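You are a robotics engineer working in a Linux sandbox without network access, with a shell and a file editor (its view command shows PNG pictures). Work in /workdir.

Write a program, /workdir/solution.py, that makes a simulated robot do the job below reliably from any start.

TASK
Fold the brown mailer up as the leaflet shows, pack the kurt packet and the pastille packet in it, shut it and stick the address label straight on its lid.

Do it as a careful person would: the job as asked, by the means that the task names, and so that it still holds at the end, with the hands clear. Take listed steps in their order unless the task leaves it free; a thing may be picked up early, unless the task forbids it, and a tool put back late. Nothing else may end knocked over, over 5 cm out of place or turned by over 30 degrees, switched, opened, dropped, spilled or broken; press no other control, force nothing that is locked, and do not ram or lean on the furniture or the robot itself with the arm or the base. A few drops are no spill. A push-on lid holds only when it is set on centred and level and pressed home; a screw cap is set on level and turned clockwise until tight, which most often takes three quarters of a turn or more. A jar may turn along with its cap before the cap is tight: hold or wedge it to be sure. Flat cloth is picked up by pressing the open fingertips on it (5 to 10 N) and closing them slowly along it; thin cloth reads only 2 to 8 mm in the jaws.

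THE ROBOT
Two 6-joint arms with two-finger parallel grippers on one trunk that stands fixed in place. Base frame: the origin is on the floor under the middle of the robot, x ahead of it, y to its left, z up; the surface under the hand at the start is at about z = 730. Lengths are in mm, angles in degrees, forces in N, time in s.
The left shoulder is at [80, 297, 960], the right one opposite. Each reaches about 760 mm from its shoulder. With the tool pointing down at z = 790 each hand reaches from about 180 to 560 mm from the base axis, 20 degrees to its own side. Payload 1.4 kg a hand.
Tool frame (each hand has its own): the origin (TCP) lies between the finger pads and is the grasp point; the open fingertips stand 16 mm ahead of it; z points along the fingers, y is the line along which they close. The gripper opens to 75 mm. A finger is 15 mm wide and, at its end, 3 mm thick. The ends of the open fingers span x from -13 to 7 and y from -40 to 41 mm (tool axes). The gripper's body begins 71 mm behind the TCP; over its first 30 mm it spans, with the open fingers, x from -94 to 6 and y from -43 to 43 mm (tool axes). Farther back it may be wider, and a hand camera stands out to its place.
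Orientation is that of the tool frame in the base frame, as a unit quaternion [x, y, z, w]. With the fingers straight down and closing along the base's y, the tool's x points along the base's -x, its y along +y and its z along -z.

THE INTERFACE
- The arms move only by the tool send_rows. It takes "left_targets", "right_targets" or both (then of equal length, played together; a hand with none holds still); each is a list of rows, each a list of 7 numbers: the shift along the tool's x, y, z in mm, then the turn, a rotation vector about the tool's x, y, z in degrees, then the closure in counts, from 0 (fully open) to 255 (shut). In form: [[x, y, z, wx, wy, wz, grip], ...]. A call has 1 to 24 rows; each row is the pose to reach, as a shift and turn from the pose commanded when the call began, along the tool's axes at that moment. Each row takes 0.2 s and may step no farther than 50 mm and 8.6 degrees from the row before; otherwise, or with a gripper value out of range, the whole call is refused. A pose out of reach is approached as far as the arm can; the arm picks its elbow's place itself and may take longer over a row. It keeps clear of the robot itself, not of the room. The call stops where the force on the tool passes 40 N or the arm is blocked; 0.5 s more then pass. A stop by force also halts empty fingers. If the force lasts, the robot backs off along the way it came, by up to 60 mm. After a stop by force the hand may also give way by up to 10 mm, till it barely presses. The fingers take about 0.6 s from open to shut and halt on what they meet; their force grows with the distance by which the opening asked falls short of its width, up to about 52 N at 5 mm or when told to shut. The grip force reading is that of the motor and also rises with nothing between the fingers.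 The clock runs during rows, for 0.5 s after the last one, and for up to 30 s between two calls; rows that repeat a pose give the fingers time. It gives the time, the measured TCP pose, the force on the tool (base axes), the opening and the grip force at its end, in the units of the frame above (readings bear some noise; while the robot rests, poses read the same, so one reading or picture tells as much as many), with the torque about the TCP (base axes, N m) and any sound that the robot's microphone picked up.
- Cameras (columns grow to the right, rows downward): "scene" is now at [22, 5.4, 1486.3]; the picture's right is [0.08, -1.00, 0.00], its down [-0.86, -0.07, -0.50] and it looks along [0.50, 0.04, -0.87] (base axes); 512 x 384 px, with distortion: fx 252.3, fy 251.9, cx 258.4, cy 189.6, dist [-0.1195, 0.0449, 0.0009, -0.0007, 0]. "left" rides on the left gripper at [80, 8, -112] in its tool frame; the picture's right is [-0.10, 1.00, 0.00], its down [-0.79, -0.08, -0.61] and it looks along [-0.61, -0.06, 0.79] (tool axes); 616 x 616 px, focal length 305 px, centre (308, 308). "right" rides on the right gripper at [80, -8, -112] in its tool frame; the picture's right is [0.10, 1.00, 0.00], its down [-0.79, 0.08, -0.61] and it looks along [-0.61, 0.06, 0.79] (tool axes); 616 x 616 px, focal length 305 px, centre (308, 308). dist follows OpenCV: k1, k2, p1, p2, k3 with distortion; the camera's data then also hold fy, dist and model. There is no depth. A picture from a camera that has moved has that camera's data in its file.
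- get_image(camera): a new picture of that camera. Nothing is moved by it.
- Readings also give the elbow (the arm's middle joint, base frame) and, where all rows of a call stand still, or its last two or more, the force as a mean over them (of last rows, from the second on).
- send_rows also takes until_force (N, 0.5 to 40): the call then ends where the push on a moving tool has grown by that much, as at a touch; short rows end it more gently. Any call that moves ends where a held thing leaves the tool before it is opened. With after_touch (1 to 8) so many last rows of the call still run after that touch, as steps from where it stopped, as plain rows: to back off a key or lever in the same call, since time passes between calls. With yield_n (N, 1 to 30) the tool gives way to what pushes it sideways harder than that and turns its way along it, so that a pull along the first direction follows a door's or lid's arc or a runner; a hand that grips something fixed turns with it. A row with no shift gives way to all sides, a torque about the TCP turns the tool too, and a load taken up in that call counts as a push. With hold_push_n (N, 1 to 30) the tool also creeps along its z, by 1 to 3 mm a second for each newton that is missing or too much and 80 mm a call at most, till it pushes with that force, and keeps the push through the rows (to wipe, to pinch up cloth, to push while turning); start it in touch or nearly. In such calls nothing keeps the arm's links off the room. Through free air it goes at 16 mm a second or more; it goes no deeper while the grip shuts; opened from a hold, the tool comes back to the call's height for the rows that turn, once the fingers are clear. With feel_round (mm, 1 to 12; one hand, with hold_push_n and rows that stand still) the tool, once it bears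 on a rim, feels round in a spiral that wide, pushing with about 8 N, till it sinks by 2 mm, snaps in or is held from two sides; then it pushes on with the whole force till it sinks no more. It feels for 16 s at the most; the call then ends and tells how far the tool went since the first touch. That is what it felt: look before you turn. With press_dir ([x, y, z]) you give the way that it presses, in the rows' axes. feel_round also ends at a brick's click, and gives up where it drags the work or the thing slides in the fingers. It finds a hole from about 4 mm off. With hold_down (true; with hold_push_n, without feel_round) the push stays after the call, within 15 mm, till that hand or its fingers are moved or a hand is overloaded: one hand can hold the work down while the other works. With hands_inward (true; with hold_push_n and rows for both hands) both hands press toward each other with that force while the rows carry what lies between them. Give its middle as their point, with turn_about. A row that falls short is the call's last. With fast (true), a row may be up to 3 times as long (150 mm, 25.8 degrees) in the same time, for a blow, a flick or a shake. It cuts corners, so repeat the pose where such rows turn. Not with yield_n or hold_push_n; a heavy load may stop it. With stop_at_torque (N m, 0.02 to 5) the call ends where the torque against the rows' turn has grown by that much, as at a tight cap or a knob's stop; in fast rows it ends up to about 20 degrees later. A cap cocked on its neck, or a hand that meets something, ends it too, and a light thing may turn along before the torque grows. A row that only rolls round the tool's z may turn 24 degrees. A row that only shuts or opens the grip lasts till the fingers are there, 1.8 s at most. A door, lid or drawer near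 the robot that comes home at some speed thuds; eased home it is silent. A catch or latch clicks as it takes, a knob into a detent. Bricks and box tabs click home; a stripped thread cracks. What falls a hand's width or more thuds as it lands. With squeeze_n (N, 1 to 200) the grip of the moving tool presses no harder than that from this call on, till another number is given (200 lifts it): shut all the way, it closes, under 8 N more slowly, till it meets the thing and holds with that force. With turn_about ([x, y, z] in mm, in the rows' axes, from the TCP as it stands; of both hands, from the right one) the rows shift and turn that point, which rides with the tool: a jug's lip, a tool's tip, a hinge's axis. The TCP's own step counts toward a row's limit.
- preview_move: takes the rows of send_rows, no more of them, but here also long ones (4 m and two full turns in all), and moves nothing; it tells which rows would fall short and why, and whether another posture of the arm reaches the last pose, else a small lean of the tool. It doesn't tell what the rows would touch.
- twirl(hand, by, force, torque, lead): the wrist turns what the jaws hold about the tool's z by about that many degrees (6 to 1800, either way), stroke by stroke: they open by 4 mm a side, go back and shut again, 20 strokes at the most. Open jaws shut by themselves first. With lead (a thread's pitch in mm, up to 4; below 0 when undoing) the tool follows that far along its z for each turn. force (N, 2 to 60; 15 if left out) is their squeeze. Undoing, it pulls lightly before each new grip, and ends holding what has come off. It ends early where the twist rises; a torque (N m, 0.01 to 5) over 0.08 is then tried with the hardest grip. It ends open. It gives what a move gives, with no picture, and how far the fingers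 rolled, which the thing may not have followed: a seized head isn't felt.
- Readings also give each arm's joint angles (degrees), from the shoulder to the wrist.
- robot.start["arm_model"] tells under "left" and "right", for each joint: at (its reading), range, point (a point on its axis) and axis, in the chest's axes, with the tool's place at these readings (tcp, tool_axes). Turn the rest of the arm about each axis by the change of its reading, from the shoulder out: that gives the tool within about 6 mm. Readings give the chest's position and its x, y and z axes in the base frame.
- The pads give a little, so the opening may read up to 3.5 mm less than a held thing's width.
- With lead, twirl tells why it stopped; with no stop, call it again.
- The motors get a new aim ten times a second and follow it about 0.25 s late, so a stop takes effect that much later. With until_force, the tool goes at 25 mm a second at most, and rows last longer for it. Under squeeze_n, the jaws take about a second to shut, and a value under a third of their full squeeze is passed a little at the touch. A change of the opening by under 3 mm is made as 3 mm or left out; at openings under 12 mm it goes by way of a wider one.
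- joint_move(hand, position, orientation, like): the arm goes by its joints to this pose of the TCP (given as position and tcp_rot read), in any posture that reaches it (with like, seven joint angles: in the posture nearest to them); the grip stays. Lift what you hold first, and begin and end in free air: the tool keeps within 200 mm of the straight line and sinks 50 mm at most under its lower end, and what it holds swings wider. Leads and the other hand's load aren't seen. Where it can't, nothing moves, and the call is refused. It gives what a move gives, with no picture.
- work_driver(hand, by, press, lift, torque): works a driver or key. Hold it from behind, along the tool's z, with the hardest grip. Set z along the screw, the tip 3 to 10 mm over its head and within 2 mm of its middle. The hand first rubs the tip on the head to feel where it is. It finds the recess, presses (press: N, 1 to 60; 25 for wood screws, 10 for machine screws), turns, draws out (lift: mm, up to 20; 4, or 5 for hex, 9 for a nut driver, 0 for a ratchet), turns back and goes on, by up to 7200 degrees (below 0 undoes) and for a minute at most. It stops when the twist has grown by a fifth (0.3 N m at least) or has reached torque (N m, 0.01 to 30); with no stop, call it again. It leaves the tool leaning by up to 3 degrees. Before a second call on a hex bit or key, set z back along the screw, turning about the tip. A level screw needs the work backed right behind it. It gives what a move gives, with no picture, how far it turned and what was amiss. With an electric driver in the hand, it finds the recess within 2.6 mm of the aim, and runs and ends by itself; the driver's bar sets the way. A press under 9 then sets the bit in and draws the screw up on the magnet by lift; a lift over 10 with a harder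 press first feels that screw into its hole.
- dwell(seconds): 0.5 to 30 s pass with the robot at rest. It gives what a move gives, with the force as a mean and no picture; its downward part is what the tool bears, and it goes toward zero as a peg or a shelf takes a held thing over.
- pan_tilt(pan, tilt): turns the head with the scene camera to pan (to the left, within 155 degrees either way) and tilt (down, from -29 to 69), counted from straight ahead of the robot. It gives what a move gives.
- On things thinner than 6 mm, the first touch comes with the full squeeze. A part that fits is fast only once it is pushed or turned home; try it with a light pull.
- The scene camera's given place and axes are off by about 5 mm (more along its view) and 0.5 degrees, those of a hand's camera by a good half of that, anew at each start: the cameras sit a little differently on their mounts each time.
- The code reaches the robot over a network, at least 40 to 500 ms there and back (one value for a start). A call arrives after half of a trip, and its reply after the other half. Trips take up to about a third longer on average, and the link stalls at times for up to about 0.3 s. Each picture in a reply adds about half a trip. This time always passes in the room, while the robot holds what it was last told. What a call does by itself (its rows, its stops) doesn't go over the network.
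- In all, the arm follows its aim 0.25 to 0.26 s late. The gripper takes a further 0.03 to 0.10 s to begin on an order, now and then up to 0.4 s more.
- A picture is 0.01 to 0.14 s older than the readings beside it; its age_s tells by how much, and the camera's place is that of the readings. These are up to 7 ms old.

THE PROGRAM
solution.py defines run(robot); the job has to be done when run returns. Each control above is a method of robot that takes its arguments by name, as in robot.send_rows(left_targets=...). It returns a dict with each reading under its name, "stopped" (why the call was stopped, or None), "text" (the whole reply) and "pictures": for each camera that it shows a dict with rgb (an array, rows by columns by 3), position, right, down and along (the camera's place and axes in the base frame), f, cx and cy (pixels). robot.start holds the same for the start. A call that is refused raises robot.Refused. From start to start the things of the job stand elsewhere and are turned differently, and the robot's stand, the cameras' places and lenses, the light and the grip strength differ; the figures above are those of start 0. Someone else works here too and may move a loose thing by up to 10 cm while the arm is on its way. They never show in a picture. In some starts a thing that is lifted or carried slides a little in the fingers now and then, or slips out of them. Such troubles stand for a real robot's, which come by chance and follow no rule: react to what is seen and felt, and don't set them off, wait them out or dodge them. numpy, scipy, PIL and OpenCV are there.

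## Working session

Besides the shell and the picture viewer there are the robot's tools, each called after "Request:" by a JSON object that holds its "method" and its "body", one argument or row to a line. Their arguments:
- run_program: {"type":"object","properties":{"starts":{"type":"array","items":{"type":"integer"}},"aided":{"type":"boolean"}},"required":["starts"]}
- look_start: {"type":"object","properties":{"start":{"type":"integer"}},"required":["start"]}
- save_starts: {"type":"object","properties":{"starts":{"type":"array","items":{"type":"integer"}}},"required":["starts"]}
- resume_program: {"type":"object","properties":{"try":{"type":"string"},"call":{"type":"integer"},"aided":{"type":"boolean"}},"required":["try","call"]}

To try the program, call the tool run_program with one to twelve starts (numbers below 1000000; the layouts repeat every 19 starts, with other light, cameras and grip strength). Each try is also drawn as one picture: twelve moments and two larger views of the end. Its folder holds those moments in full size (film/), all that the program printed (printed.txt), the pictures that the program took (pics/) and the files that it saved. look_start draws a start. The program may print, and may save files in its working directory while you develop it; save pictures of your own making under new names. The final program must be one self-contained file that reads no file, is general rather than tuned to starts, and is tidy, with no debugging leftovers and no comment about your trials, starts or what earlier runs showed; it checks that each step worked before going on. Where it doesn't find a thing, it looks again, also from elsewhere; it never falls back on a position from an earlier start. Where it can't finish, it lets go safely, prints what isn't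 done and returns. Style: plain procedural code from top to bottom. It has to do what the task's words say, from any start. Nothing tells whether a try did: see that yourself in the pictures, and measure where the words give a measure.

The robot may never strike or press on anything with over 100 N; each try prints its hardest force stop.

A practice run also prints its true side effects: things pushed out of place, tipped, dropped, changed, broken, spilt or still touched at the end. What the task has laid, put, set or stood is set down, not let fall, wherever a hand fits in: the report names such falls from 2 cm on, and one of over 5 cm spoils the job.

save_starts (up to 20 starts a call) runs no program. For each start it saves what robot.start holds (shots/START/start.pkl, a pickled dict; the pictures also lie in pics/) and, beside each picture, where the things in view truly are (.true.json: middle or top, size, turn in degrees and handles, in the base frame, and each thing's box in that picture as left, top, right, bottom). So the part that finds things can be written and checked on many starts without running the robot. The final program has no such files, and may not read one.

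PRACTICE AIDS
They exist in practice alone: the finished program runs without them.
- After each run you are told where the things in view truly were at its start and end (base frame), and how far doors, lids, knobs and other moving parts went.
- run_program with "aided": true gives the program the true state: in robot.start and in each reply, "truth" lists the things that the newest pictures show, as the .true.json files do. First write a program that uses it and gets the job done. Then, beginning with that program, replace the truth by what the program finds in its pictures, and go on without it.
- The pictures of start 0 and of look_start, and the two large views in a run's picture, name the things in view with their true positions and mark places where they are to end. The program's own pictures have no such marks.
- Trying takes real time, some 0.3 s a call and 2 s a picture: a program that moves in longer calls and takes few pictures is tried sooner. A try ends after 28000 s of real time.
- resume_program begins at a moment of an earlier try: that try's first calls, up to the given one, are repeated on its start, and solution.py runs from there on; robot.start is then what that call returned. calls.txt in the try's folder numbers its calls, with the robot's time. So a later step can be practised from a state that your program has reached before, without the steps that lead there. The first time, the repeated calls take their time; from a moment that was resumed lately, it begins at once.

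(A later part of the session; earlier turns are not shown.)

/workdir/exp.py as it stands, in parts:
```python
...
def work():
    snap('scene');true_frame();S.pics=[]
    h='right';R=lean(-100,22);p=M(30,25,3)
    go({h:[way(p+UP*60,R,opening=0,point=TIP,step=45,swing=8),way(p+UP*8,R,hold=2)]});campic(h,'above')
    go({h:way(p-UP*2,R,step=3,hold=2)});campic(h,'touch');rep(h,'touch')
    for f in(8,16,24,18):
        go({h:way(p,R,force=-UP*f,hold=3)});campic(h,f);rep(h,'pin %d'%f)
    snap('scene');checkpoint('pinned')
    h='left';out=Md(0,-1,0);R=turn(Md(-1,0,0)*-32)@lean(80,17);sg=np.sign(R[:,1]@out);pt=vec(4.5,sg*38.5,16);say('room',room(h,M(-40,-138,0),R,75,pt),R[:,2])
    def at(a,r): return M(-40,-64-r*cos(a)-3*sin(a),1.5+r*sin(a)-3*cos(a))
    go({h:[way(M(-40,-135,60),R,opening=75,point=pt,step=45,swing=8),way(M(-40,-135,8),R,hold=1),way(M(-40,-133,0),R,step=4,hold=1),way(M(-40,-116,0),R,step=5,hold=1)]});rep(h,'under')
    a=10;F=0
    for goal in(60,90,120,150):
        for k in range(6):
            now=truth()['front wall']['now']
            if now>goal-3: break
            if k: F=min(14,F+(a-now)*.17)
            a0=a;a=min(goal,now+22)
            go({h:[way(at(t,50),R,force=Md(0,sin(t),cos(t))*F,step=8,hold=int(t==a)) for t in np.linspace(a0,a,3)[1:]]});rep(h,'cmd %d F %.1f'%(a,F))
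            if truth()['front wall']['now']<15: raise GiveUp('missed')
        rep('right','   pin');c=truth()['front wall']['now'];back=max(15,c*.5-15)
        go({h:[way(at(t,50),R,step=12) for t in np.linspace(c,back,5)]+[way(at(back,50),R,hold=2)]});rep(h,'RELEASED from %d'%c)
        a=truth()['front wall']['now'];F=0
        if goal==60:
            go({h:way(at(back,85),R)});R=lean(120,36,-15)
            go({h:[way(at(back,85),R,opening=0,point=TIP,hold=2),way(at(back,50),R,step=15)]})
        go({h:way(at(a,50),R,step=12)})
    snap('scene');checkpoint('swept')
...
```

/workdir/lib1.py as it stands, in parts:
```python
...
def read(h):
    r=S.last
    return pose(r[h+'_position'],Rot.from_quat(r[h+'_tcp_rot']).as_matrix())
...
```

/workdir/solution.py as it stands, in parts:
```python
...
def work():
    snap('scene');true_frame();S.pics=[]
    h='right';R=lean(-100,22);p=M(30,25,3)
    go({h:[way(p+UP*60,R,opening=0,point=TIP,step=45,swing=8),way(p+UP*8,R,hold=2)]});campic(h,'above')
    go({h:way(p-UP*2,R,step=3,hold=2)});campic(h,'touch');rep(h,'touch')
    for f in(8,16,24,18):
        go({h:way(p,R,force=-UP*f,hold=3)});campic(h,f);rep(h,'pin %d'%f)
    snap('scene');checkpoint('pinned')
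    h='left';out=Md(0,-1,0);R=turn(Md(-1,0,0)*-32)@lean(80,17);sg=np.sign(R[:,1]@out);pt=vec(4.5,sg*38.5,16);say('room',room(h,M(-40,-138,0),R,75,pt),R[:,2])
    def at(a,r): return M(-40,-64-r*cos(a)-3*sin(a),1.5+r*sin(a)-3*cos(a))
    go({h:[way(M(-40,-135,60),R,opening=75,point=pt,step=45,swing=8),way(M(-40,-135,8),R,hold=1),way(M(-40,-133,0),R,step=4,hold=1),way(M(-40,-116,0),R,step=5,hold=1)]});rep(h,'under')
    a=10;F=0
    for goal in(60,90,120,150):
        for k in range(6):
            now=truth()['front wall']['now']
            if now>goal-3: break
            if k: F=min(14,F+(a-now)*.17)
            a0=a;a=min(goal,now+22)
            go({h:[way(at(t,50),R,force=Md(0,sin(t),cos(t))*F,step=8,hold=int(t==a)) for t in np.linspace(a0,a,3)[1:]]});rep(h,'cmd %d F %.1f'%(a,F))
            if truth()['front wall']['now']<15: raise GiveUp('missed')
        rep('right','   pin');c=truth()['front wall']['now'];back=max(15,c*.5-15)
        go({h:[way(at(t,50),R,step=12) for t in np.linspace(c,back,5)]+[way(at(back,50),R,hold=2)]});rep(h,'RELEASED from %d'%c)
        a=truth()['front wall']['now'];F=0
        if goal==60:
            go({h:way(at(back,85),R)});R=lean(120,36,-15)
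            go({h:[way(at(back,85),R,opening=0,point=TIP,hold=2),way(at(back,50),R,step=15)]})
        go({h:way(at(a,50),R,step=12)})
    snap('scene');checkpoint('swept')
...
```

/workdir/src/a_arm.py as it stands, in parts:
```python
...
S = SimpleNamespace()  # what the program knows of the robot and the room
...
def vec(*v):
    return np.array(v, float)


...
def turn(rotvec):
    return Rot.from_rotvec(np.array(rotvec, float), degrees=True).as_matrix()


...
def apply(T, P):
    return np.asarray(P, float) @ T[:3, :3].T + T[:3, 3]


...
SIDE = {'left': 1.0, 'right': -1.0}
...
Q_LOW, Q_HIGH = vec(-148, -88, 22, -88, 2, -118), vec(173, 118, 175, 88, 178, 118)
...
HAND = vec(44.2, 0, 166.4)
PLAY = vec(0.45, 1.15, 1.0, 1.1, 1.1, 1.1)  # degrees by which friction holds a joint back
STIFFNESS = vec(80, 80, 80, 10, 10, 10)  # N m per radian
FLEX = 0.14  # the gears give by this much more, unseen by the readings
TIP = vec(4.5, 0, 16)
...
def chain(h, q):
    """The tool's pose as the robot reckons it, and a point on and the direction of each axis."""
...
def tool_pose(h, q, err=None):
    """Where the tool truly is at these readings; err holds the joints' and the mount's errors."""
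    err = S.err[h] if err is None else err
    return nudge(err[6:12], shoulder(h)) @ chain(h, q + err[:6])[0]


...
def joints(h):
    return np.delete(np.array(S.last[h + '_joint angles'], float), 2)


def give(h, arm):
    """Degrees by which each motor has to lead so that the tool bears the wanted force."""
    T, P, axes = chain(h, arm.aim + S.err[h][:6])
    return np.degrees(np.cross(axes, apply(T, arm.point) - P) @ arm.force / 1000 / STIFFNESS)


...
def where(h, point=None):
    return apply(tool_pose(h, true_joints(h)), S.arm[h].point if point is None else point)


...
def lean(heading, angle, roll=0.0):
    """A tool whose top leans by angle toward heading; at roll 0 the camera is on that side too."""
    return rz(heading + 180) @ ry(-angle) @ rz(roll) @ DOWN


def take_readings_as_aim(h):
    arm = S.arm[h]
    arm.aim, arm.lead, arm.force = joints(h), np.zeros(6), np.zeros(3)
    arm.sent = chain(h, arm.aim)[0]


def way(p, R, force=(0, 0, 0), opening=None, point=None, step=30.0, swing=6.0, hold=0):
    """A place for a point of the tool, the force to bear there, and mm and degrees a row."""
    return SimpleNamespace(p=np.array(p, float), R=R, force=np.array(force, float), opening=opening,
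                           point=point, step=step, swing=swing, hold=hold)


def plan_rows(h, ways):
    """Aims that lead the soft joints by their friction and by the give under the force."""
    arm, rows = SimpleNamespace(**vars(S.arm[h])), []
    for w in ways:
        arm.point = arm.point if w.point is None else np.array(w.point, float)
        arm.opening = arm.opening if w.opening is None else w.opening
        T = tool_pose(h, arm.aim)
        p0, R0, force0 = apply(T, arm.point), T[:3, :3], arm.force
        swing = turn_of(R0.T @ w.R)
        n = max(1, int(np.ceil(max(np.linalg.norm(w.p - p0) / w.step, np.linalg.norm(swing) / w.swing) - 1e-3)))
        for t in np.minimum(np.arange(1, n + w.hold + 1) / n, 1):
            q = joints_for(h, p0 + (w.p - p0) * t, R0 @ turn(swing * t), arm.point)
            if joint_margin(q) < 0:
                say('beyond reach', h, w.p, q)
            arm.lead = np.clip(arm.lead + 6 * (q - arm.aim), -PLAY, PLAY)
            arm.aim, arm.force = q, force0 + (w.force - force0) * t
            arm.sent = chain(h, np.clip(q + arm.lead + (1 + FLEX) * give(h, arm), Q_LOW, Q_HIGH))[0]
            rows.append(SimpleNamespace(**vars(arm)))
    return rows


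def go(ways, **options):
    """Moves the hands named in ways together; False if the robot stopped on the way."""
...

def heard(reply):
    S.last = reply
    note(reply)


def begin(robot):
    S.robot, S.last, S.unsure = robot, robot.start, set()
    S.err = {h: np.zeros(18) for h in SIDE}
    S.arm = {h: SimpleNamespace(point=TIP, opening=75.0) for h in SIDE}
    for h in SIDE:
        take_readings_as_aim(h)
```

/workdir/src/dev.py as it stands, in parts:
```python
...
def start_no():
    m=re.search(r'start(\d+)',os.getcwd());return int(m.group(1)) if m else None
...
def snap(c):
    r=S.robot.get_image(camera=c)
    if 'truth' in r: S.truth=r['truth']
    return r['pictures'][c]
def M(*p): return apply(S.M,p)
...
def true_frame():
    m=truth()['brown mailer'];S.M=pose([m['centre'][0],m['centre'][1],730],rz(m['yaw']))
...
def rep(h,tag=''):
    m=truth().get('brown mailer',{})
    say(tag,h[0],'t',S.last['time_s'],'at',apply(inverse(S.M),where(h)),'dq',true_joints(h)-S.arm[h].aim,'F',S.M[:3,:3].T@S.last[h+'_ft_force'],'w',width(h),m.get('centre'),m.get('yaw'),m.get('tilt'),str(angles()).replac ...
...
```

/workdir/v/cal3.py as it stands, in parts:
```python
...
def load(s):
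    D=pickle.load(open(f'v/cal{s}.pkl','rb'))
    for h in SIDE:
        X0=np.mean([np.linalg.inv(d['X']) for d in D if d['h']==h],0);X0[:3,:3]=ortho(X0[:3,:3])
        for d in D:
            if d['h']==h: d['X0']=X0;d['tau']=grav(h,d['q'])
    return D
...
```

Request:
{"method": "resume_program", "body": {
  "try": "015_start54",
  "call": 23,
  "aided": true
}}

```text
start 54: the program ran to its end; ended at 82 s after 16 calls; force stops 1, the hardest at 41 N; side effects: kp box is still touched; picture: runs/017_start54/film.png
truly, at the start (base frame, mm): brown mailer middle [424.0, 29.0, 731.0], turned -109.0 degrees; kurt packet middle [562.0, 293.0, 740.0], turned 125.0 degrees; brown mailer inside top [427.0, 28.0, 733.0], turned -109.0 degrees; pastille packet middle [414.0, 303.0, 739.0], turned -20.0 degrees; address label middle [301.0, -404.0, 805.0], turned -74.0 degrees; brown mailer left front ear middle [376.0, 177.0, 731.0], turned to -0.0 degrees (shut 90.0, open 0.0); brown mailer left outer wall middle [467.0, 152.0, 731.0], turned to 0.0 degrees (shut 90.0, open 0.0); brown mailer right front ear middle [294.0, -56.0, 731.0], turned to -0.0 degrees (shut 90.0, open 0.0); brown mailer left wall top middle [478.0, 185.0, 731.0], turned to 0.0 degrees (shut 90.0, open 0.0); brown mailer front wall middle [334.0, 61.0, 731.0], turned to 0.0 degrees (shut 90.0, open 0.0); brown mailer left inner wall middle [490.0, 217.0, 731.0], turned to 0.0 degrees (shut 90.0, open 0.0); brown mailer right wall top middle [369.0, -126.0, 731.0], turned to 0.0 degrees (shut 90.0, open 0.0); brown mailer right outer wall middle [381.0, -93.0, 731.0], turned to 0.0 degrees (shut 90.0, open 0.0); brown mailer right inner wall middle [358.0, -159.0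, 731.0], turned to 0.0 degrees (shut 90.0, open 0.0); brown mailer left back ear middle [554.0, 115.0, 731.0], turned to 0.0 degrees (shut 90.0, open 0.0); brown mailer right back ear middle [472.0, -119.0, 731.0], turned to 0.0 degrees (shut 90.0, open 0.0)
truly, at the end (base frame, mm): brown mailer middle [446.0, 23.0, 731.0], turned -106.0 degrees; kurt packet middle [562.0, 293.0, 740.0], turned 125.0 degrees; brown mailer inside top [450.0, 22.0, 733.0], turned -106.0 degrees; pastille packet middle [414.0, 303.0, 739.0], turned -20.0 degrees; address label middle [301.0, -404.0, 805.0], turned -74.0 degrees; brown mailer front wall middle [355.0, 50.0, 738.0], turned to 11.8 degrees (shut 90.0, open 0.0); brown mailer back wall middle [538.0, -4.0, 732.0], turned to 0.0 degrees (shut 90.0, open 0.0); brown mailer left front ear middle [391.0, 168.0, 738.0], turned to 0.0 degrees (shut 90.0, open 0.0); brown mailer right outer wall middle [410.0, -102.0, 732.0], turned to 0.0 degrees (shut 90.0, open 0.0); brown mailer right back ear middle [502.0, -122.0, 732.0], turned to 0.6 degrees (shut 90.0, open 0.0); brown mailer right wall top middle [400.0, -135.0, 732.0], turned to 0.9 degrees (shut 90.0, open 0.0); brown mailer left outer wall middle [483.0, 148.0, 732.0], turned to 0.1 degrees (shut 90.0, open 0.0); brown mailer right front ear middle [322.0, -69.0, 738.0], turned to 0.1 degrees (shut 90.0, open 0.0); brown mailer left wall top middle [492.0, 181.0, 732.0], turned to -0.1 degrees (shut 90.0, open 0.0); brown mailer right inner wall middle [391.0, -167.0, 741.0], turned to 17.0 degrees (shut 90.0, open 0.0); brown mailer left back ear middle [571.0, 115.0, 732.0], turned to 0.2 degrees (shut 90.0, open 0.0)
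truly, parts that move: brown mailer left front ear turns from 90 (shut) to 0 (open) degrees: -0 at the start, -0 to -0 on the way, 0 at the end; brown mailer left outer wall turns from 90 (shut) to 0 (open) degrees: 0 at the start, 0 to 0.1 on the way, 0.1 at the end; brown mailer right front ear turns from 90 (shut) to 0 (open) degrees: -0 at the start, -0 to 0.1 on the way, 0.1 at the end; brown mailer left wall top turns from 90 (shut) to 0 (open) degrees: 0 at the start, -0.1 to 0 on the way, -0.1 at the end; brown mailer front wall turns from 90 (shut) to 0 (open) degrees: 0 at the start, 0 to 11.8 on the way, 11.8 at the end; brown mailer left inner wall turns from 90 (shut) to 0 (open) degrees: 0 at the start, -0.1 to 0 on the way, -0.1 at the end; brown mailer right wall top turns from 90 (shut) to 0 (open) degrees: 0 at the start, 0 to 1 on the way, 0.9 at the end; brown mailer right outer wall turns from 90 (shut) to 0 (open) degrees: 0 at the start, -0.1 to 0.1 on the way, 0 at the end
```

```bash
cd /workdir; for d in $(ls -d runs/* | tail -1); do echo $d; head -45 $d/log.txt | cut -c1-220; done
```

```text
runs/017_start54
RESTORED /workdir/ck/54_56.7.pkl 57.0
touch r t 64.2 at [25.5 19.   4.6] dq [ 0.5 -1.   1.3 -1.  -0.7  1. ] F [-0.4  0.5  3.3] w 0.0 [441.0, 25.0, 732.0] -105.0 0 {F: 10, iR: 17}
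pin 8 r t 66.2 at [24.4 18.4  5.3] dq [ 0.6 -0.9  1.3 -1.3 -0.9  0.8] F [-1.8  2.6  6.6] w 0.0 [441.0, 25.0, 731.0] -105.0 0 {F: 10, iR: 17}
pin 16 r t 68.2 at [23.3 19.4  8.1] dq [ 0.6 -1.1  1.2 -1.2 -0.9  0.7] F [ 2.2 -1.3 16.1] w 0.0 [441.0, 25.0, 731.0] -105.0 0 {F: 10, iR: 17}
pin 24 r t 70.2 at [23.7 19.5  9.2] dq [ 0.6 -1.4  1.5 -1.3 -0.8  0.6] F [-2.5  2.3 24.4] w 0.0 [441.0, 25.0, 731.0] -105.0 0 {F: 10, iR: 17}
pin 18 r t 72.3 at [22.7 20.2  9.2] dq [ 0.6 -1.2  1.1 -1.3 -0.8  0.7] F [-1.4  0.7 18.6] w 0.0 [441.0, 25.0, 731.0] -105.0 0 {F: 10, iR: 17}
CHECKPOINT pinned 72.3
room 29.995512477037536 [ 0.4 -0.4 -0.8]
  TEXT 78.7 ['stopped in row 24 (left hand): the force on the tool passed its limit at 41 N (the readings are from after the stop); the commanded pose is now the measured one']
under l t 78.7 at [ -53.7 -156.6    0.3] dq [0. 0. 0. 0. 0. 0.] F [-0.4 -1.2  6.6] w 74.9 [441.0, 25.0, 731.0] -105.0 0 {F: 10, iR: 17}
cmd 31 F 0.0 l t 81.5 at [ -40.6 -110.9   21.2] dq [-0.2  0.6  0.4 -0.5 -0.7 -0.5] F [ 2.2  0.2 -5.8] w 75.0 [446.0, 23.0, 732.0] -106.0 0 {F: 12, iR: 17}
GAVE UP missed
```

```bash
cd /workdir; grep -n "72\.[0-9] s" runs/017_start54/calls.txt | cut -c1-80; python3 - <<'EOF'
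s=open('exp.py').read()
a=s.index("    snap('scene');true_frame();S.pics=[]");b=s.index("    h='left'")
s=s[:a]+s[b:]
s=s.replace("go({h:[way(M(-40,-135,60),R,opening=75,point=pt,step=45,swing=8),way(M(-40,-135,8),R,hold=1),way(M(-40,-133,0),R,step=4,hold=1),way(M(-40,-116,0),R,step=5,hold=1)]});rep(h,'under')",
"go({h:[way(M(-40,-137,60),R,opening=75,point=pt,step=40,swing=7),way(M(-40,-137,20),R,step=15,hold=2)]});rep(h,'above');go({h:[way(M(-40,-135,-1),R,step=5,hold=1),way(M(-40,-114,-1),R,step=5,hold=1)]});rep(h,'under')")
open('exp.py','w').write(s)
EOF
cat src/a_arm.py src/dev.py exp.py > solution.py; tail -12 runs/017_start54/calls.txt
```

```text
35:35 72.3 s send_rows
36:36 72.6 s get_image
28 64.5 s get_image
29 66.2 s send_rows
30 66.5 s get_image
31 68.2 s send_rows
32 68.5 s get_image
33 70.2 s send_rows
34 70.5 s get_image
35 72.3 s send_rows
36 72.6 s get_image
37 73.0 s get_image
38 78.7 s send_rows
39 81.5 s send_rows
```

Request:
{"method": "resume_program", "body": {
  "try": "017_start54",
  "call": 37,
  "aided": true
}}

```text
start 54: the program ran to its end; ended at 84 s after 3 calls; force stops 1, the hardest at 40 N; side effects: kp box is still touched; kp box front is still touched; picture: runs/018_start54/film.png
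truly, at the start (base frame, mm): brown mailer middle [424.0, 29.0, 731.0], turned -109.0 degrees; kurt packet middle [562.0, 293.0, 740.0], turned 125.0 degrees; brown mailer inside top [427.0, 28.0, 733.0], turned -109.0 degrees; pastille packet middle [414.0, 303.0, 739.0], turned -20.0 degrees; address label middle [301.0, -404.0, 805.0], turned -74.0 degrees; brown mailer left front ear middle [376.0, 177.0, 731.0], turned to -0.0 degrees (shut 90.0, open 0.0); brown mailer left outer wall middle [467.0, 152.0, 731.0], turned to 0.0 degrees (shut 90.0, open 0.0); brown mailer right front ear middle [294.0, -56.0, 731.0], turned to -0.0 degrees (shut 90.0, open 0.0); brown mailer left wall top middle [478.0, 185.0, 731.0], turned to 0.0 degrees (shut 90.0, open 0.0); brown mailer front wall middle [334.0, 61.0, 731.0], turned to 0.0 degrees (shut 90.0, open 0.0); brown mailer left inner wall middle [490.0, 217.0, 731.0], turned to 0.0 degrees (shut 90.0, open 0.0); brown mailer right wall top middle [369.0, -126.0, 731.0], turned to 0.0 degrees (shut 90.0, open 0.0); brown mailer right outer wall middle [381.0, -93.0, 731.0], turned to 0.0 degrees (shut 90.0, open 0.0); brown mailer right inner wall middle [358.0, -159.0, 731.0], turned to 0.0 degrees (shut 90.0, open 0.0); brown mailer left back ear middle [554.0, 115.0, 731.0], turned to 0.0 degrees (shut 90.0, open 0.0); brown mailer right back ear middle [472.0, -119.0, 731.0], turned to 0.0 degrees (shut 90.0, open 0.0)
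truly, at the end (base frame, mm): brown mailer middle [442.0, 25.0, 732.0], turned -106.0 degrees; kurt packet middle [562.0, 293.0, 740.0], turned 125.0 degrees; brown mailer inside top [446.0, 24.0, 733.0], turned -106.0 degrees; pastille packet middle [414.0, 303.0, 739.0], turned -20.0 degrees; address label middle [301.0, -404.0, 805.0], turned -74.0 degrees; brown mailer front wall middle [351.0, 51.0, 739.0], turned to 13.3 degrees (shut 90.0, open 0.0); brown mailer back wall middle [534.0, -1.0, 731.0], turned to 0.1 degrees (shut 90.0, open 0.0); brown mailer left front ear middle [386.0, 170.0, 739.0], turned to 0.0 degrees (shut 90.0, open 0.0); brown mailer right outer wall middle [406.0, -100.0, 732.0], turned to 0.1 degrees (shut 90.0, open 0.0); brown mailer right back ear middle [499.0, -119.0, 732.0], turned to 0.6 degrees (shut 90.0, open 0.0); brown mailer right wall top middle [397.0, -133.0, 732.0], turned to 1.0 degrees (shut 90.0, open 0.0); brown mailer left outer wall middle [478.0, 150.0, 732.0], turned to 0.1 degrees (shut 90.0, open 0.0); brown mailer right front ear middle [318.0, -68.0, 739.0], turned to 0.1 degrees (shut 90.0, open 0.0); brown mailer left wall top middle [487.0, 184.0, 732.0], turned to -0.1 degrees (shut 90.0, open 0.0); brown mailer right inner wall middle [388.0, -165.0, 742.0], turned to 17.0 degrees (shut 90.0, open 0.0); brown mailer left back ear middle [567.0, 118.0, 732.0], turned to 0.2 degrees (shut 90.0, open 0.0)
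truly, parts that move: brown mailer left front ear turns from 90 (shut) to 0 (open) degrees: -0 at the start, -0 to -0 on the way, 0 at the end; brown mailer left outer wall turns from 90 (shut) to 0 (open) degrees: 0 at the start, 0 to 0.1 on the way, 0.1 at the end; brown mailer right front ear turns from 90 (shut) to 0 (open) degrees: -0 at the start, -0 to 0.1 on the way, 0.1 at the end; brown mailer left wall top turns from 90 (shut) to 0 (open) degrees: 0 at the start, -0.1 to 0 on the way, -0.1 at the end; brown mailer front wall turns from 90 (shut) to 0 (open) degrees: 0 at the start, 0 to 13.3 on the way, 13.3 at the end; brown mailer left inner wall turns from 90 (shut) to 0 (open) degrees: 0 at the start, -0.1 to 0 on the way, -0.1 at the end; brown mailer right wall top turns from 90 (shut) to 0 (open) degrees: 0 at the start, 0 to 1 on the way, 1 at the end; brown mailer right outer wall turns from 90 (shut) to 0 (open) degrees: 0 at the start, -0.1 to 0.1 on the way, 0.1 at the end
```

```bash
cd /workdir; for d in $(ls -d runs/* | tail -1); do echo $d; head -45 $d/log.txt | cut -c1-220; done
```

```text
runs/018_start54
RESTORED /workdir/ck/54_72.3.pkl 73.0
room 29.995512477037536 [ 0.4 -0.4 -0.8]
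above l t 78.4 at [ -44.4 -146.    12.1] dq [0.3 1.  0.5 0.4 0.5 0.5] F [-0.7  1.2  4.2] w 75.0 [441.0, 25.0, 731.0] -105.0 0 {F: 10, iR: 17}
  TEXT 81.5 ['stopped in row 12 (left hand): the force on the tool passed its limit at 40 N (the readings are from after the stop); the commanded pose is now the measured one']
under l t 81.5 at [ -46.9 -145.9    0. ] dq [0. 0. 0. 0. 0. 0.] F [0.8 0.2 7.3] w 74.9 [441.0, 25.0, 731.0] -105.0 0 {F: 10, iR: 17}
cmd 31 F 0.0 l t 83.9 at [ -43.3 -121.7   14.4] dq [ 0.1  1.   1.2  0.2 -0.8 -0.1] F [ 1.7 -2.3 -7.5] w 75.0 [442.0, 25.0, 732.0] -106.0 0 {F: 13, iR: 17}
GAVE UP missed
```

```bash
cd /workdir; cp exp.py exp_sweep.py; cat > exp.py <<'EOF'
def run(robot):
    begin(robot);rng=np.random.default_rng(start_no());out=[];PLAY[:]=0
    base={h:(vec(400,170*s,860),lean(110*s,25)) for h,s in SIDE.items()}
    for k in range(48):
        if k%12==0:
            base={h:(vec(rng.uniform(340,470),s*rng.uniform(90,200),rng.uniform(810,850)),lean(rng.uniform(80,130)*s,rng.uniform(10,40),rng.uniform(-30,30))) for h,s in SIDE.items()}
            go({h:way(*base[h],step=40,swing=7,hold=1) for h in SIDE});kind='far'
        elif k%12 in(1,7):
            go({h:way(apply(tool_pose(h,S.arm[h].aim),TIP),tool_pose(h,S.arm[h].aim)[:3,:3],hold=4) for h in SIDE});kind='hold'
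        else:
            st=rng.choice([5,12,30]);kind=st
            go({h:way(base[h][0]+rng.uniform(-25,25,3),turn(rng.uniform(-6,6,3))@base[h][1],step=st,swing=st/4,hold=1) for h in SIDE})
        out.append((kind,{h:(S.arm[h].aim,joints(h),S.last[h+'_ft_force']) for h in SIDE}))
    pickle.dump(out,open('fric.pkl','wb'))
EOF
cat src/a_arm.py src/dev.py exp.py > solution.py
```

```text
(no output)
```

Request:
{"method": "run_program", "body": {
  "starts": [16,4],
  "aided": true
}}

```text
start 16: the program ran to its end; ended at 92 s after 48 calls; force stops 0; side effects: none; picture: runs/019_start16/film.png
truly, at the start (base frame, mm): brown mailer middle [424.0, 29.0, 731.0], turned -109.0 degrees; kurt packet middle [562.0, 293.0, 740.0], turned 125.0 degrees; brown mailer inside top [427.0, 28.0, 733.0], turned -109.0 degrees; pastille packet middle [414.0, 303.0, 739.0], turned -20.0 degrees; address label middle [301.0, -404.0, 805.0], turned -74.0 degrees; brown mailer right front ear middle [294.0, -56.0, 731.0], turned to -0.0 degrees (shut 90.0, open 0.0); brown mailer right wall top middle [369.0, -126.0, 731.0], turned to 0.0 degrees (shut 90.0, open 0.0); brown mailer right outer wall middle [381.0, -93.0, 731.0], turned to 0.0 degrees (shut 90.0, open 0.0); brown mailer right inner wall middle [358.0, -159.0, 731.0], turned to 0.0 degrees (shut 90.0, open 0.0); brown mailer front wall middle [334.0, 61.0, 731.0], turned to 0.0 degrees (shut 90.0, open 0.0); brown mailer right back ear middle [472.0, -119.0, 731.0], turned to 0.0 degrees (shut 90.0, open 0.0); brown mailer back wall middle [514.0, -3.0, 731.0], turned to -0.0 degrees (shut 90.0, open 0.0); brown mailer left front ear middle [376.0, 177.0, 731.0], turned to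 -0.0 degrees (shut 90.0, open 0.0); label feeder middle [333.0, -395.0, 767.0], turned -74.0 degrees; brown mailer left outer wall middle [467.0, 152.0, 731.0], turned to 0.0 degrees (shut 90.0, open 0.0); brown mailer right lid wing middle [567.0, -138.0, 731.0], turned to 0.0 degrees (shut 90.0, open 0.0)
truly, at the end (base frame, mm): brown mailer middle [424.0, 29.0, 731.0], turned -109.0 degrees; kurt packet middle [562.0, 293.0, 740.0], turned 125.0 degrees; brown mailer inside top [427.0, 28.0, 733.0], turned -109.0 degrees; pastille packet middle [414.0, 303.0, 739.0], turned -20.0 degrees; address label middle [301.0, -404.0, 805.0], turned -74.0 degrees; brown mailer left front ear middle [376.0, 177.0, 731.0], turned to -0.0 degrees (shut 90.0, open 0.0); brown mailer right inner wall middle [358.0, -159.0, 731.0], turned to 0.0 degrees (shut 90.0, open 0.0); brown mailer left outer wall middle [467.0, 152.0, 731.0], turned to 0.0 degrees (shut 90.0, open 0.0); brown mailer left wall top middle [478.0, 185.0, 731.0], turned to 0.0 degrees (shut 90.0, open 0.0); brown mailer right wall top middle [369.0, -126.0, 731.0], turned to 0.0 degrees (shut 90.0, open 0.0); brown mailer left inner wall middle [490.0, 217.0, 731.0], turned to 0.0 degrees (shut 90.0, open 0.0); brown mailer right outer wall middle [381.0, -93.0, 731.0], turned to 0.0 degrees (shut 90.0, open 0.0); brown mailer right back ear middle [472.0, -119.0, 731.0], turned to 0.0 degrees (shut 90.0, open 0.0); brown mailer front wall middle [334.0, 61.0, 731.0], turned to 0.0 degrees (shut 90.0, open 0.0); brown mailer right front ear middle [294.0, -56.0, 731.0], turned to -0.0 degrees (shut 90.0, open 0.0); brown mailer left back ear middle [554.0, 115.0, 731.0], turned to 0.0 degrees (shut 90.0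, open 0.0)
truly, parts that move: brown mailer right front ear turns from 90 (shut) to 0 (open) degrees: -0 at the start, -0 to -0 on the way, -0 at the end; brown mailer right wall top turns from 90 (shut) to 0 (open) degrees: 0 at the start, 0 to 0 on the way, 0 at the end; brown mailer right outer wall turns from 90 (shut) to 0 (open) degrees: 0 at the start, 0 to 0 on the way, 0 at the end; brown mailer right inner wall turns from 90 (shut) to 0 (open) degrees: 0 at the start, 0 to 0 on the way, 0 at the end; brown mailer front wall turns from 90 (shut) to 0 (open) degrees: 0 at the start, 0 to 0 on the way, 0 at the end; brown mailer right back ear turns from 90 (shut) to 0 (open) degrees: 0 at the start, 0 to 0 on the way, 0 at the end; brown mailer back wall turns from 90 (shut) to 0 (open) degrees: -0 at the start, -0 to -0 on the way, -0 at the end; brown mailer left front ear turns from 90 (shut) to 0 (open) degrees: -0 at the start, -0 to -0 on the way, -0 at the end

start 4: the program ran to its end; ended at 87 s after 48 calls; force stops 0; side effects: none; picture: runs/019_start4/film.png
truly, at the start (base frame, mm): brown mailer middle [339.0, 92.0, 731.0], turned -81.0 degrees; kurt packet middle [417.0, 338.0, 740.0], turned -174.0 degrees; brown mailer inside top [343.0, 93.0, 733.0], turned -81.0 degrees; pastille packet middle [569.0, 345.0, 739.0], turned -27.0 degrees; address label middle [384.0, -403.0, 805.0], turned -77.0 degrees; brown mailer right front ear middle [265.0, -44.0, 731.0], turned to -0.0 degrees (shut 90.0, open 0.0); brown mailer left back ear middle [413.0, 229.0, 731.0], turned to 0.0 degrees (shut 90.0, open 0.0); brown mailer left inner wall middle [308.0, 289.0, 731.0], turned to 0.0 degrees (shut 90.0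, open 0.0); brown mailer left wall top middle [313.0, 255.0, 731.0], turned to 0.0 degrees (shut 90.0, open 0.0); brown mailer left outer wall middle [319.0, 221.0, 731.0], turned to 0.0 degrees (shut 90.0, open 0.0); brown mailer right outer wall middle [359.0, -36.0, 731.0], turned to 0.0 degrees (shut 90.0, open 0.0); brown mailer front wall middle [245.0, 78.0, 731.0], turned to 0.0 degrees (shut 90.0, open 0.0); brown mailer right wall top middle [365.0, -70.0, 731.0], turned to 0.0 degrees (shut 90.0, open 0.0); brown mailer right inner wall middle [370.0, -104.0, 731.0], turned to 0.0 degrees (shut 90.0, open 0.0); brown mailer left lid wing middle [510.0, 231.0, 731.0], turned to 0.0 degrees (shut 90.0, open 0.0); brown mailer left front ear middle [227.0, 200.0, 731.0], turned to -0.0 degrees (shut 90.0, open 0.0)
truly, at the end (base frame, mm): brown mailer middle [339.0, 92.0, 731.0], turned -81.0 degrees; kurt packet middle [417.0, 338.0, 740.0], turned -174.0 degrees; brown mailer inside top [343.0, 93.0, 733.0], turned -81.0 degrees; pastille packet middle [569.0, 345.0, 739.0], turned -27.0 degrees; address label middle [384.0, -403.0, 805.0], turned -77.0 degrees; brown mailer left back ear middle [413.0, 229.0, 731.0], turned to 0.0 degrees (shut 90.0, open 0.0); brown mailer left outer wall middle [319.0, 221.0, 731.0], turned to 0.0 degrees (shut 90.0, open 0.0); brown mailer left wall top middle [313.0, 255.0, 731.0], turned to 0.0 degrees (shut 90.0, open 0.0); brown mailer left inner wall middle [308.0, 289.0, 731.0], turned to 0.0 degrees (shut 90.0, open 0.0); brown mailer right inner wall middle [370.0, -104.0, 731.0], turned to 0.0 degrees (shut 90.0, open 0.0); brown mailer back wall middle [433.0, 107.0, 731.0], turned to -0.0 degrees (shut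 90.0, open 0.0); brown mailer right wall top middle [365.0, -70.0, 731.0], turned to 0.0 degrees (shut 90.0, open 0.0); brown mailer left lid wing middle [510.0, 231.0, 731.0], turned to 0.0 degrees (shut 90.0, open 0.0); brown mailer right back ear middle [451.0, -15.0, 731.0], turned to 0.0 degrees (shut 90.0, open 0.0); brown mailer right outer wall middle [359.0, -36.0, 731.0], turned to 0.0 degrees (shut 90.0, open 0.0); brown mailer left front ear middle [227.0, 200.0, 731.0], turned to -0.0 degrees (shut 90.0, open 0.0)
truly, parts that move: brown mailer right front ear turns from 90 (shut) to 0 (open) degrees: -0 at the start, -0 to -0 on the way, -0 at the end; brown mailer left back ear turns from 90 (shut) to 0 (open) degrees: 0 at the start, 0 to 0 on the way, 0 at the end; brown mailer left inner wall turns from 90 (shut) to 0 (open) degrees: 0 at the start, 0 to 0 on the way, 0 at the end; brown mailer left wall top turns from 90 (shut) to 0 (open) degrees: 0 at the start, 0 to 0 on the way, 0 at the end; brown mailer left outer wall turns from 90 (shut) to 0 (open) degrees: 0 at the start, 0 to 0 on the way, 0 at the end; brown mailer right outer wall turns from 90 (shut) to 0 (open) degrees: 0 at the start, 0 to 0 on the way, 0 at the end; brown mailer front wall turns from 90 (shut) to 0 (open) degrees: 0 at the start, 0 to 0 on the way, 0 at the end; brown mailer right wall top turns from 90 (shut) to 0 (open) degrees: 0 at the start, 0 to 0 on the way, 0 at the end
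```

```bash
cd /workdir; cat > v/fr.py <<'EOF'
import pickle,glob,numpy as np
np.set_printoptions(precision=2,suppress=True,linewidth=200)
for f in sorted(glob.glob('runs/*/fric.pkl')):
    D=pickle.load(open(f,'rb'));K=[d[0] for d in D]
    for h in('left','right'):
        C=np.array([d[1][h][0] for d in D]);Q=np.array([d[1][h][1] for d in D]);E=C-Q;dq=np.diff(Q,axis=0,prepend=Q[:1]*0)
        print(f,h)
        print(' creep',np.abs(dq[[k=='hold' for k in K]]).max(0))
        for sel,name in(([k in(5,12) for k in K],'slow'),([k==30 for k in K],'fast')):
            o=''
            for j in range(6):
                p=E[np.array(sel)&(dq[:,j]>.3),j];m=E[np.array(sel)&(dq[:,j]<-.3),j]
                o+=' |%5.2f±%.2f %5.2f±%.2f'%(p.mean(),p.std(),m.mean(),m.std())
            print(' ',name,o)
EOF
python3 v/fr.py 2>/dev/null
```

```text
runs/019_start16/fric.pkl left
 creep [0.1 0.1 0.1 0.4 0.2 0.5]
  slow  | 0.45±0.19 -0.38±0.14 | 1.01±0.26 -1.58±0.15 | 0.68±0.25 -1.11±0.27 | 0.90±0.48 -0.75±0.47 | 0.74±0.19 -1.12±0.16 | 0.64±0.15 -0.61±0.19
  fast  | 0.52±0.15 -0.37±0.00 | 1.23±0.28 -1.24±0.27 | 0.83±0.09 -1.32±0.35 | 1.03±0.18 -0.65±0.92 | 0.93±0.13 -1.24±0.06 | 1.03±0.20 -0.60±0.00
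runs/019_start16/fric.pkl right
 creep [0.  0.3 0.3 0.5 0.2 0.4]
  slow  | 0.29±0.07 -0.34±0.10 | 1.27±0.17 -1.56±0.20 | 0.75±0.27 -1.37±0.29 | 0.99±0.30 -0.79±0.25 | 0.80±0.09 -0.99±0.10 | 0.81±0.13 -0.91±0.14
  fast  | 0.01±0.12 -0.31±0.06 | 1.31±0.28 -1.16±0.20 | 0.37±0.09 -1.40±0.28 | 1.52±0.24 -0.76±0.18 | 0.95±0.09 -1.02±0.05 | 0.86±0.22 -1.03±0.00
runs/019_start4/fric.pkl left
 creep [0.1 0.1 0.1 0.4 0.4 0.7]
  slow  | 0.47±0.13 -0.36±0.09 | 0.94±0.25 -1.49±0.29 | 0.99±0.17 -1.07±0.19 | 0.73±0.20 -0.97±0.21 | 0.68±0.42 -1.09±0.20 | 1.03±0.12 -0.89±0.18
  fast  | 0.35±0.15 -0.21±0.20 | 1.21±0.26 -1.21±0.24 | 0.83±0.21 -1.21±0.16 | 1.13±0.29 -1.11±0.52 | 0.97±0.19 -1.06±0.07 | 1.00±0.27 -0.97±0.19
runs/019_start4/fric.pkl right
 creep [0.1 0.1 0.3 0.4 0.2 0.2]
  slow  | 0.35±0.10 -0.25±0.06 | 1.33±0.07 -1.51±0.05 | 0.79±0.13 -1.44±0.16 | 0.84±0.45 -1.05±0.18 | 0.76±0.14 -1.07±0.21 | 0.77±0.08 -0.71±0.11
  fast  | 0.31±0.07 -0.16±0.09 | 1.07±0.13 -1.11±0.29 | 0.61±0.10 -1.12±0.23 | 0.89±0.20 -0.75±0.44 | 0.83±0.21 -1.22±0.17 | 0.87±0.15 -0.80±0.20
```

```bash
cd /workdir; python3 - <<'EOF'
s=open('src/a_arm.py').read()
s=s.replace("PLAY = vec(0.45, 1.15, 1.0, 1.1, 1.1, 1.1)  # degrees by which friction holds a joint back\n","PLAY = vec(0.35, 1.28, 1.02, 0.95, 0.95, 0.85)  # degrees by which friction holds a joint back\nSAG = vec(0, 0.17, 0.22, 0, 0.15, 0)\n")
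s=s.replace("arm.aim, arm.lead, arm.force = joints(h), np.zeros(6), np.zeros(3)","arm.aim, arm.lead, arm.trim, arm.force = joints(h), np.zeros(6), np.zeros(6), np.zeros(3)")
s=s.replace('''            arm.sent = chain(h, np.clip(q + arm.lead + (1 + FLEX) * give(h, arm), Q_LOW, Q_HIGH))[0]
''','''            arm.sent = chain(h, np.clip(q + arm.lead + arm.trim - SAG + (1 + FLEX) * give(h, arm), Q_LOW, Q_HIGH))[0]
''')
s=s.replace('''def heard(reply):''','''def stay(h, **changes):
    """A way that keeps the hand's present aim."""
    arm = S.arm[h]
    T = tool_pose(h, arm.aim)
    return way(apply(T, arm.point), T[:3, :3], **{'force': arm.force, **changes})


def settle(*hands, within=1.2):
    """Corrects each joint by its reading till hands that touch nothing are at their aims."""
    for _ in range(3):
        off = [h for h in hands if np.linalg.norm(where(h) - stay(h).p) > within]
        for h in off:
            arm = S.arm[h]
            miss = arm.aim - joints(h)
            miss[abs(miss) < 0.14] = 0
            short = miss * arm.lead > 0.95 * abs(miss) * PLAY
            arm.trim = arm.trim + np.clip(miss, -1, 1) * short
            arm.lead = np.where(miss == 0, arm.lead, np.sign(miss) * PLAY)
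        if off:
            go({h: stay(h, hold=1) for h in off})


def anchor(h):
    """After a stop, makes the robot's commanded pose known again; the hand must be in free air."""
    arm = S.arm[h]
    T = chain(h, arm.aim)[0]
    heard(S.robot.joint_move(hand=h, position=T[:3, 3].tolist(), orientation=Rot.from_matrix(T[:3, :3]).as_quat().tolist(),
                             like=np.insert(arm.aim, 2, 0).tolist()))
    arm.sent, arm.lead, arm.trim = T, np.zeros(6), np.zeros(6)
    S.unsure.discard(h)


def heard(reply):''')
open('src/a_arm.py','w').write(s)
s=open('exp_sweep.py').read()
a=s.index("    snap('scene');true_frame();S.pics=[]") if "S.pics=[]" in s else None
s=s.replace("    h='left';out","    for k in SIDE: S.arm[k].trim=np.zeros(6)\n    anchor('left');rep('left','anchored')\n    h='left';out")
s=s.replace("rep(h,'above');go({h:[way(M(-40,-135,-1),R,step=5,hold=1),way(M(-40,-114,-1),R,step=5,hold=1)]});rep(h,'under')",
"rep(h,'above');go({h:way(M(-40,-135,4),R,step=6,hold=1)});rep(h,'low');settle(h);rep(h,'settled');go({h:way(M(-40,-117,4),R,step=5,hold=1)});rep(h,'under')")
open('exp.py','w').write(s)
EOF
cat src/a_arm.py src/dev.py exp.py > solution.py
```

```text
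(no output)
```

Request:
{"method": "resume_program", "body": {
  "try": "017_start54",
  "call": 37,
  "aided": true
}}

```text
start 54: the program ran to its end; ended at 137 s after 37 calls; force stops 0; side effects: kp box is still touched; kp box front is still touched; picture: runs/020_start54/film.png
truly, at the start (base frame, mm): brown mailer middle [424.0, 29.0, 731.0], turned -109.0 degrees; kurt packet middle [562.0, 293.0, 740.0], turned 125.0 degrees; brown mailer inside top [427.0, 28.0, 733.0], turned -109.0 degrees; pastille packet middle [414.0, 303.0, 739.0], turned -20.0 degrees; address label middle [301.0, -404.0, 805.0], turned -74.0 degrees; brown mailer left front ear middle [376.0, 177.0, 731.0], turned to -0.0 degrees (shut 90.0, open 0.0); brown mailer left outer wall middle [467.0, 152.0, 731.0], turned to 0.0 degrees (shut 90.0, open 0.0); brown mailer right front ear middle [294.0, -56.0, 731.0], turned to -0.0 degrees (shut 90.0, open 0.0); brown mailer left wall top middle [478.0, 185.0, 731.0], turned to 0.0 degrees (shut 90.0, open 0.0); brown mailer front wall middle [334.0, 61.0, 731.0], turned to 0.0 degrees (shut 90.0, open 0.0); brown mailer left inner wall middle [490.0, 217.0, 731.0], turned to 0.0 degrees (shut 90.0, open 0.0); brown mailer right wall top middle [369.0, -126.0, 731.0], turned to 0.0 degrees (shut 90.0, open 0.0); brown mailer right outer wall middle [381.0, -93.0, 731.0], turned to 0.0 degrees (shut 90.0, open 0.0); brown mailer right inner wall middle [358.0, -159.0, 731.0], turned to 0.0 degrees (shut 90.0, open 0.0); brown mailer left back ear middle [554.0, 115.0, 731.0], turned to 0.0 degrees (shut 90.0, open 0.0); brown mailer right back ear middle [472.0, -119.0, 731.0], turned to 0.0 degrees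 (shut 90.0, open 0.0)
truly, at the end (base frame, mm): brown mailer middle [443.0, 24.0, 731.0], turned -106.0 degrees; kurt packet middle [562.0, 293.0, 740.0], turned 125.0 degrees; brown mailer inside top [446.0, 23.0, 733.0], turned -106.0 degrees; pastille packet middle [414.0, 303.0, 739.0], turned -20.0 degrees; address label middle [301.0, -404.0, 805.0], turned -74.0 degrees; brown mailer front wall middle [375.0, 43.0, 762.0], turned to 79.3 degrees (shut 90.0, open 0.0); brown mailer back wall middle [535.0, -2.0, 732.0], turned to 0.0 degrees (shut 90.0, open 0.0); brown mailer left front ear middle [409.0, 162.0, 761.0], turned to -0.0 degrees (shut 90.0, open 0.0); brown mailer right outer wall middle [407.0, -101.0, 732.0], turned to 0.1 degrees (shut 90.0, open 0.0); brown mailer right back ear middle [500.0, -120.0, 732.0], turned to 0.5 degrees (shut 90.0, open 0.0); brown mailer right front ear middle [342.0, -76.0, 761.0], turned to -0.1 degrees (shut 90.0, open 0.0); brown mailer right wall top middle [398.0, -134.0, 732.0], turned to 0.8 degrees (shut 90.0, open 0.0); brown mailer left outer wall middle [478.0, 149.0, 732.0], turned to 0.1 degrees (shut 90.0, open 0.0); brown mailer left wall top middle [487.0, 183.0, 732.0], turned to -0.1 degrees (shut 90.0, open 0.0); brown mailer right inner wall middle [389.0, -166.0, 741.0], turned to 16.9 degrees (shut 90.0, open 0.0); brown mailer left back ear middle [567.0, 118.0, 732.0], turned to 0.2 degrees (shut 90.0, open 0.0)
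truly, parts that move: brown mailer left front ear turns from 90 (shut) to 0 (open) degrees: -0 at the start, -0 to -0 on the way, -0 at the end; brown mailer left outer wall turns from 90 (shut) to 0 (open) degrees: 0 at the start, 0 to 0.2 on the way, 0.1 at the end; brown mailer right front ear turns from 90 (shut) to 0 (open) degrees: -0 at the start, -0.1 to 0.1 on the way, -0.1 at the end; brown mailer left wall top turns from 90 (shut) to 0 (open) degrees: 0 at the start, -0.1 to 0 on the way, -0.1 at the end; brown mailer front wall turns from 90 (shut) to 0 (open) degrees: 0 at the start, 0 to 133 on the way, 79.3 at the end; brown mailer left inner wall turns from 90 (shut) to 0 (open) degrees: 0 at the start, 0 to 0 on the way, 0 at the end; brown mailer right wall top turns from 90 (shut) to 0 (open) degrees: 0 at the start, 0 to 1 on the way, 0.8 at the end; brown mailer right outer wall turns from 90 (shut) to 0 (open) degrees: 0 at the start, 0 to 0.5 on the way, 0.1 at the end
```

```bash
cd /workdir; for d in $(ls -d runs/* | tail -1); do echo $d; head -45 $d/log.txt | cut -c1-220; done
```

```text
runs/020_start54
RESTORED /workdir/ck/54_72.3.pkl 73.0
anchored l t 74.2 at [-258.1 -219.9  229.9] dq [ 0.3 -0.1  0.4  0.5  1.1  1. ] F [ 1.3 -1.7 -2. ] w 75.0 [441.0, 25.0, 731.0] -105.0 0 {F: 10, iR: 17}
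room 29.995512477037536 [ 0.4 -0.4 -0.8]
above l t 79.4 at [ -42.8 -140.7   16.5] dq [-0.2  0.4  0.3 -0.   0.1  0.7] F [-0.3  0.3  3.3] w 75.0 [441.0, 25.0, 731.0] -105.0 0 {F: 10, iR: 17}
low l t 81.0 at [ -44.7 -141.1    0.2] dq [-0.3  0.2  0.4  0.7  0.   0.5] F [ 0.2 -0.8  5.2] w 75.0 [441.0, 25.0, 731.0] -105.0 0 {F: 10, iR: 17}
settled l t 84.5 at [ -36.6 -128.8    7.5] dq [-0.  -0.1 -0.9  0.1  0.   0.1] F [-2.   1.5 -5.8] w 75.0 [441.0, 25.0, 731.0] -105.0 0 {F: 10, iR: 17}
under l t 86.3 at [ -36.3 -122.1    1.2] dq [ 0.5  0.3 -0.   0.5 -0.8  0.2] F [-0.9 -8.1  3.7] w 75.0 [441.0, 25.0, 731.0] -105.0 0 {F: 10, iR: 17}
cmd 31 F 0.0 l t 88.1 at [ -39.3 -121.    17.5] dq [ 0.2  0.5  0.5  1.4 -1.5  0.3] F [ 2.1 -2.8 -6.8] w 75.0 [441.0, 25.0, 731.0] -105.0 0 {F: 18, iR: 17}
cmd 39 F 2.3 l t 89.5 at [ -41.2 -119.9   22.5] dq [ 0.2  0.4  0.4  2.4 -1.3  0. ] F [ 2.1 -5.8 -8.6] w 75.0 [441.0, 25.0, 731.0] -105.0 0 {F: 23, iR: 17}
cmd 45 F 5.1 l t 90.9 at [ -40.9 -114.9   29.7] dq [ 0.2 -0.4  0.8  2.  -1.2 -0.4] F [ 0.4 -7.9 -7.9] w 75.0 [441.0, 25.0, 731.0] -105.0 0 {F: 35, iR: 17}
cmd 57 F 6.8 l t 92.3 at [-36.7 -79.5  53.8] dq [-0.2 -0.9 -0.7 -1.3  0.2 -0.8] F [ 0.3 -3.8 -8.2] w 75.0 [441.0, 25.0, 731.0] -105.0 0 {F: 80, iR: 17}
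   pin r t 92.3 at [23.5 20.4  8.7] dq [ 0.5 -1.2  1.2 -1.3 -0.9  0.5] F [-1.   1.3 19.3] w 0.0 [441.0, 25.0, 731.0] -105.0 0 {F: 80, iR: 17}
RELEASED from 79 l t 95.1 at [ -41.1 -113.2   17.6] dq [-0.2  0.2  0.4 -0.2 -0.4  0. ] F [-1.9  1.6  3.4] w 75.0 [441.0, 25.0, 731.0] -105.0 0 {F: 40, iR: 17}
cmd 63 F 0.0 l t 102.6 at [ -36.2 -103.3   39.2] dq [ 0.4  0.1  0.6  1.7 -1.7  0.2] F [ 1.7 -3.1 -6. ] w 0.0 [442.0, 25.0, 731.0] -106.0 0 {F: 53, iR: 17}
cmd 75 F 1.8 l t 104.0 at [-36.8 -86.1  46.9] dq [ 0.2  0.   0.2  0.8 -1.2 -0.1] F [ -1.3 -10.    3.3] w 0.0 [442.0, 25.0, 731.0] -106.0 0 {F: 73, iR: 17}
cmd 90 F 2.1 l t 105.3 at [-36.3 -71.3  49.6] dq [ 0.3  0.1  0.4 -0.1 -1.  -0.3] F [ -0.3 -11.1   2.7] w 0.0 [442.0, 25.0, 731.0] -106.0 0 {F: 87, iR: 17}
   pin r t 105.3 at [24.2 21.   8.4] dq [ 0.4 -1.2  1.3 -1.4 -0.9  0.4] F [-1.2  2.1 18.5] w 0.0 [442.0, 25.0, 731.0] -106.0 0 {F: 87, iR: 17}
RELEASED from 87 l t 108.6 at [ -36.  -119.5   19.8] dq [ 0.5 -0.1  0.3  1.2 -1.2  0.7] F [-1.8 -1.   5.8] w 0.0 [442.0, 25.0, 731.0] -106.0 0 {F: 35, iR: 17}
cmd 61 F 0.0 l t 111.3 at [-37.5 -99.1  40.3] dq [ 0.5  0.1  0.3  1.1 -0.6  0.1] F [ 2.4 -1.9 -6.3] w 0.0 [442.0, 25.0, 731.0] -106.0 0 {F: 58, iR: 17}
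cmd 80 F 0.5 l t 113.1 at [-37.5 -83.4  47.4] dq [ 0.4 -0.   0.2  1.2 -0.7 -0.2] F [ -0.5 -10.7   3.3] w 0.0 [442.0, 25.0, 731.0] -106.0 0 {F: 75, iR: 17}
cmd 96 F 1.5 l t 114.5 at [-37.  -68.1  47.6] dq [ 0.3  0.3  0.1  0.9 -1.  -0. ] F [  0.4 -10.5   1.2] w 0.0 [442.0, 25.0, 731.0] -106.0 0 {F: 90, iR: 17}
cmd 111 F 2.6 l t 115.9 at [-36.8 -55.   44.8] dq [ 0.4  0.3  0.3  0.5 -0.8  0.1] F [  0.1 -12.2   1.6] w 0.0 [442.0, 24.0, 731.0] -106.0 0 {F: 105, iR: 17}
cmd 120 F 3.7 l t 117.3 at [-37.2 -47.6  43.2] dq [ 0.4  0.1  0.5  0.3 -0.7 -0.6] F [  0.2 -11.1   2.4] w 0.0 [442.0, 24.0, 731.0] -106.0 0 {F: 113, iR: 17}
cmd 120 F 5.0 l t 118.9 at [-37.5 -44.7  43.7] dq [ 0.2  0.4 -0.1  0.5 -0.7 -0.6] F [  0.3 -10.6   2.4] w 0.0 [442.0, 24.0, 731.0] -106.0 0 {F: 116, iR: 17}
   pin r t 118.9 at [24.2 21.   8.4] dq [ 0.4 -1.2  1.3 -1.4 -0.9  0.4] F [-0.2  2.7 17.9] w 0.0 [442.0, 24.0, 731.0] -106.0 0 {F: 116, iR: 17}
RELEASED from 115 l t 122.1 at [ -41.7 -102.6   32.9] dq [-0.4  0.1  0.1 -0.1 -0.2 -0. ] F [-2.1  1.3  4.1] w 0.0 [442.0, 25.0, 731.0] -106.0 0 {F: 62, iR: 17}
cmd 90 F 0.0 l t 125.1 at [-38.2 -72.5  48.1] dq [ 0.2  0.2  0.2  0.7 -0.8 -0.1] F [ 0.  -8.6  1.4] w 0.0 [442.0, 25.0, 731.0] -106.0 0 {F: 85, iR: 17}
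cmd 106 F 1.0 l t 126.5 at [-38.  -58.5  47.3] dq [ 0.2  0.2 -0.   1.1 -0.8  0. ] F [ 0.3 -9.6  2.1] w 0.0 [442.0, 25.0, 731.0] -106.0 0 {F: 100, iR: 17}
cmd 121 F 2.3 l t 127.9 at [-37.7 -45.3  43.3] dq [ 0.3  0.2 -0.1  1.  -0.5  0. ] F [ -1.4 -10.2   2.1] w 0.0 [442.0, 24.0, 731.0] -106.0 0 {F: 114, iR: 17}
cmd 136 F 3.5 l t 129.3 at [-38.2 -35.3  37. ] dq [ 0.2 -0.2  0.2  1.  -0.5 -0.1] F [ -2.6 -11.4   7.1] w 0.0 [442.0, 24.0, 731.0] -106.0 0 {F: 127, iR: 17}
cmd 148 F 5.1 l t 130.7 at [-38.  -30.   34.8] dq [-0.3 -1.4  0.7  1.5 -1.9 -0.4] F [ -4.4 -18.3  14.3] w 0.0 [443.0, 24.0, 731.0] -106.0 0 {F: 132, iR: 17}
cmd 150 F 8.0 l t 132.1 at [-37.  -30.4  34. ] dq [-0.4 -1.4  0.7  1.7 -2.5 -0.7] F [ -6.1 -20.8  16.7] w 0.0 [443.0, 24.0, 731.0] -106.0 0 {F: 133, iR: 17}
   pin r t 132.1 at [24.2 22.   8.7] dq [ 0.1 -1.2  1.3 -1.6 -1.4  0.9] F [-1.6  3.  17.3] w 0.0 [443.0, 24.0, 731.0] -106.0 0 {F: 133, iR: 17}
RELEASED from 133 l t 135.5 at [-40.8 -97.6  37.9] dq [-0.1  0.1  0.3 -0.6 -0.   0.1] F [-0.2  7.1 -3.9] w 0.0 [443.0, 24.0, 731.0] -106.0 0 {F: 75, iR: 17}
CHECKPOINT swept 136.7
```

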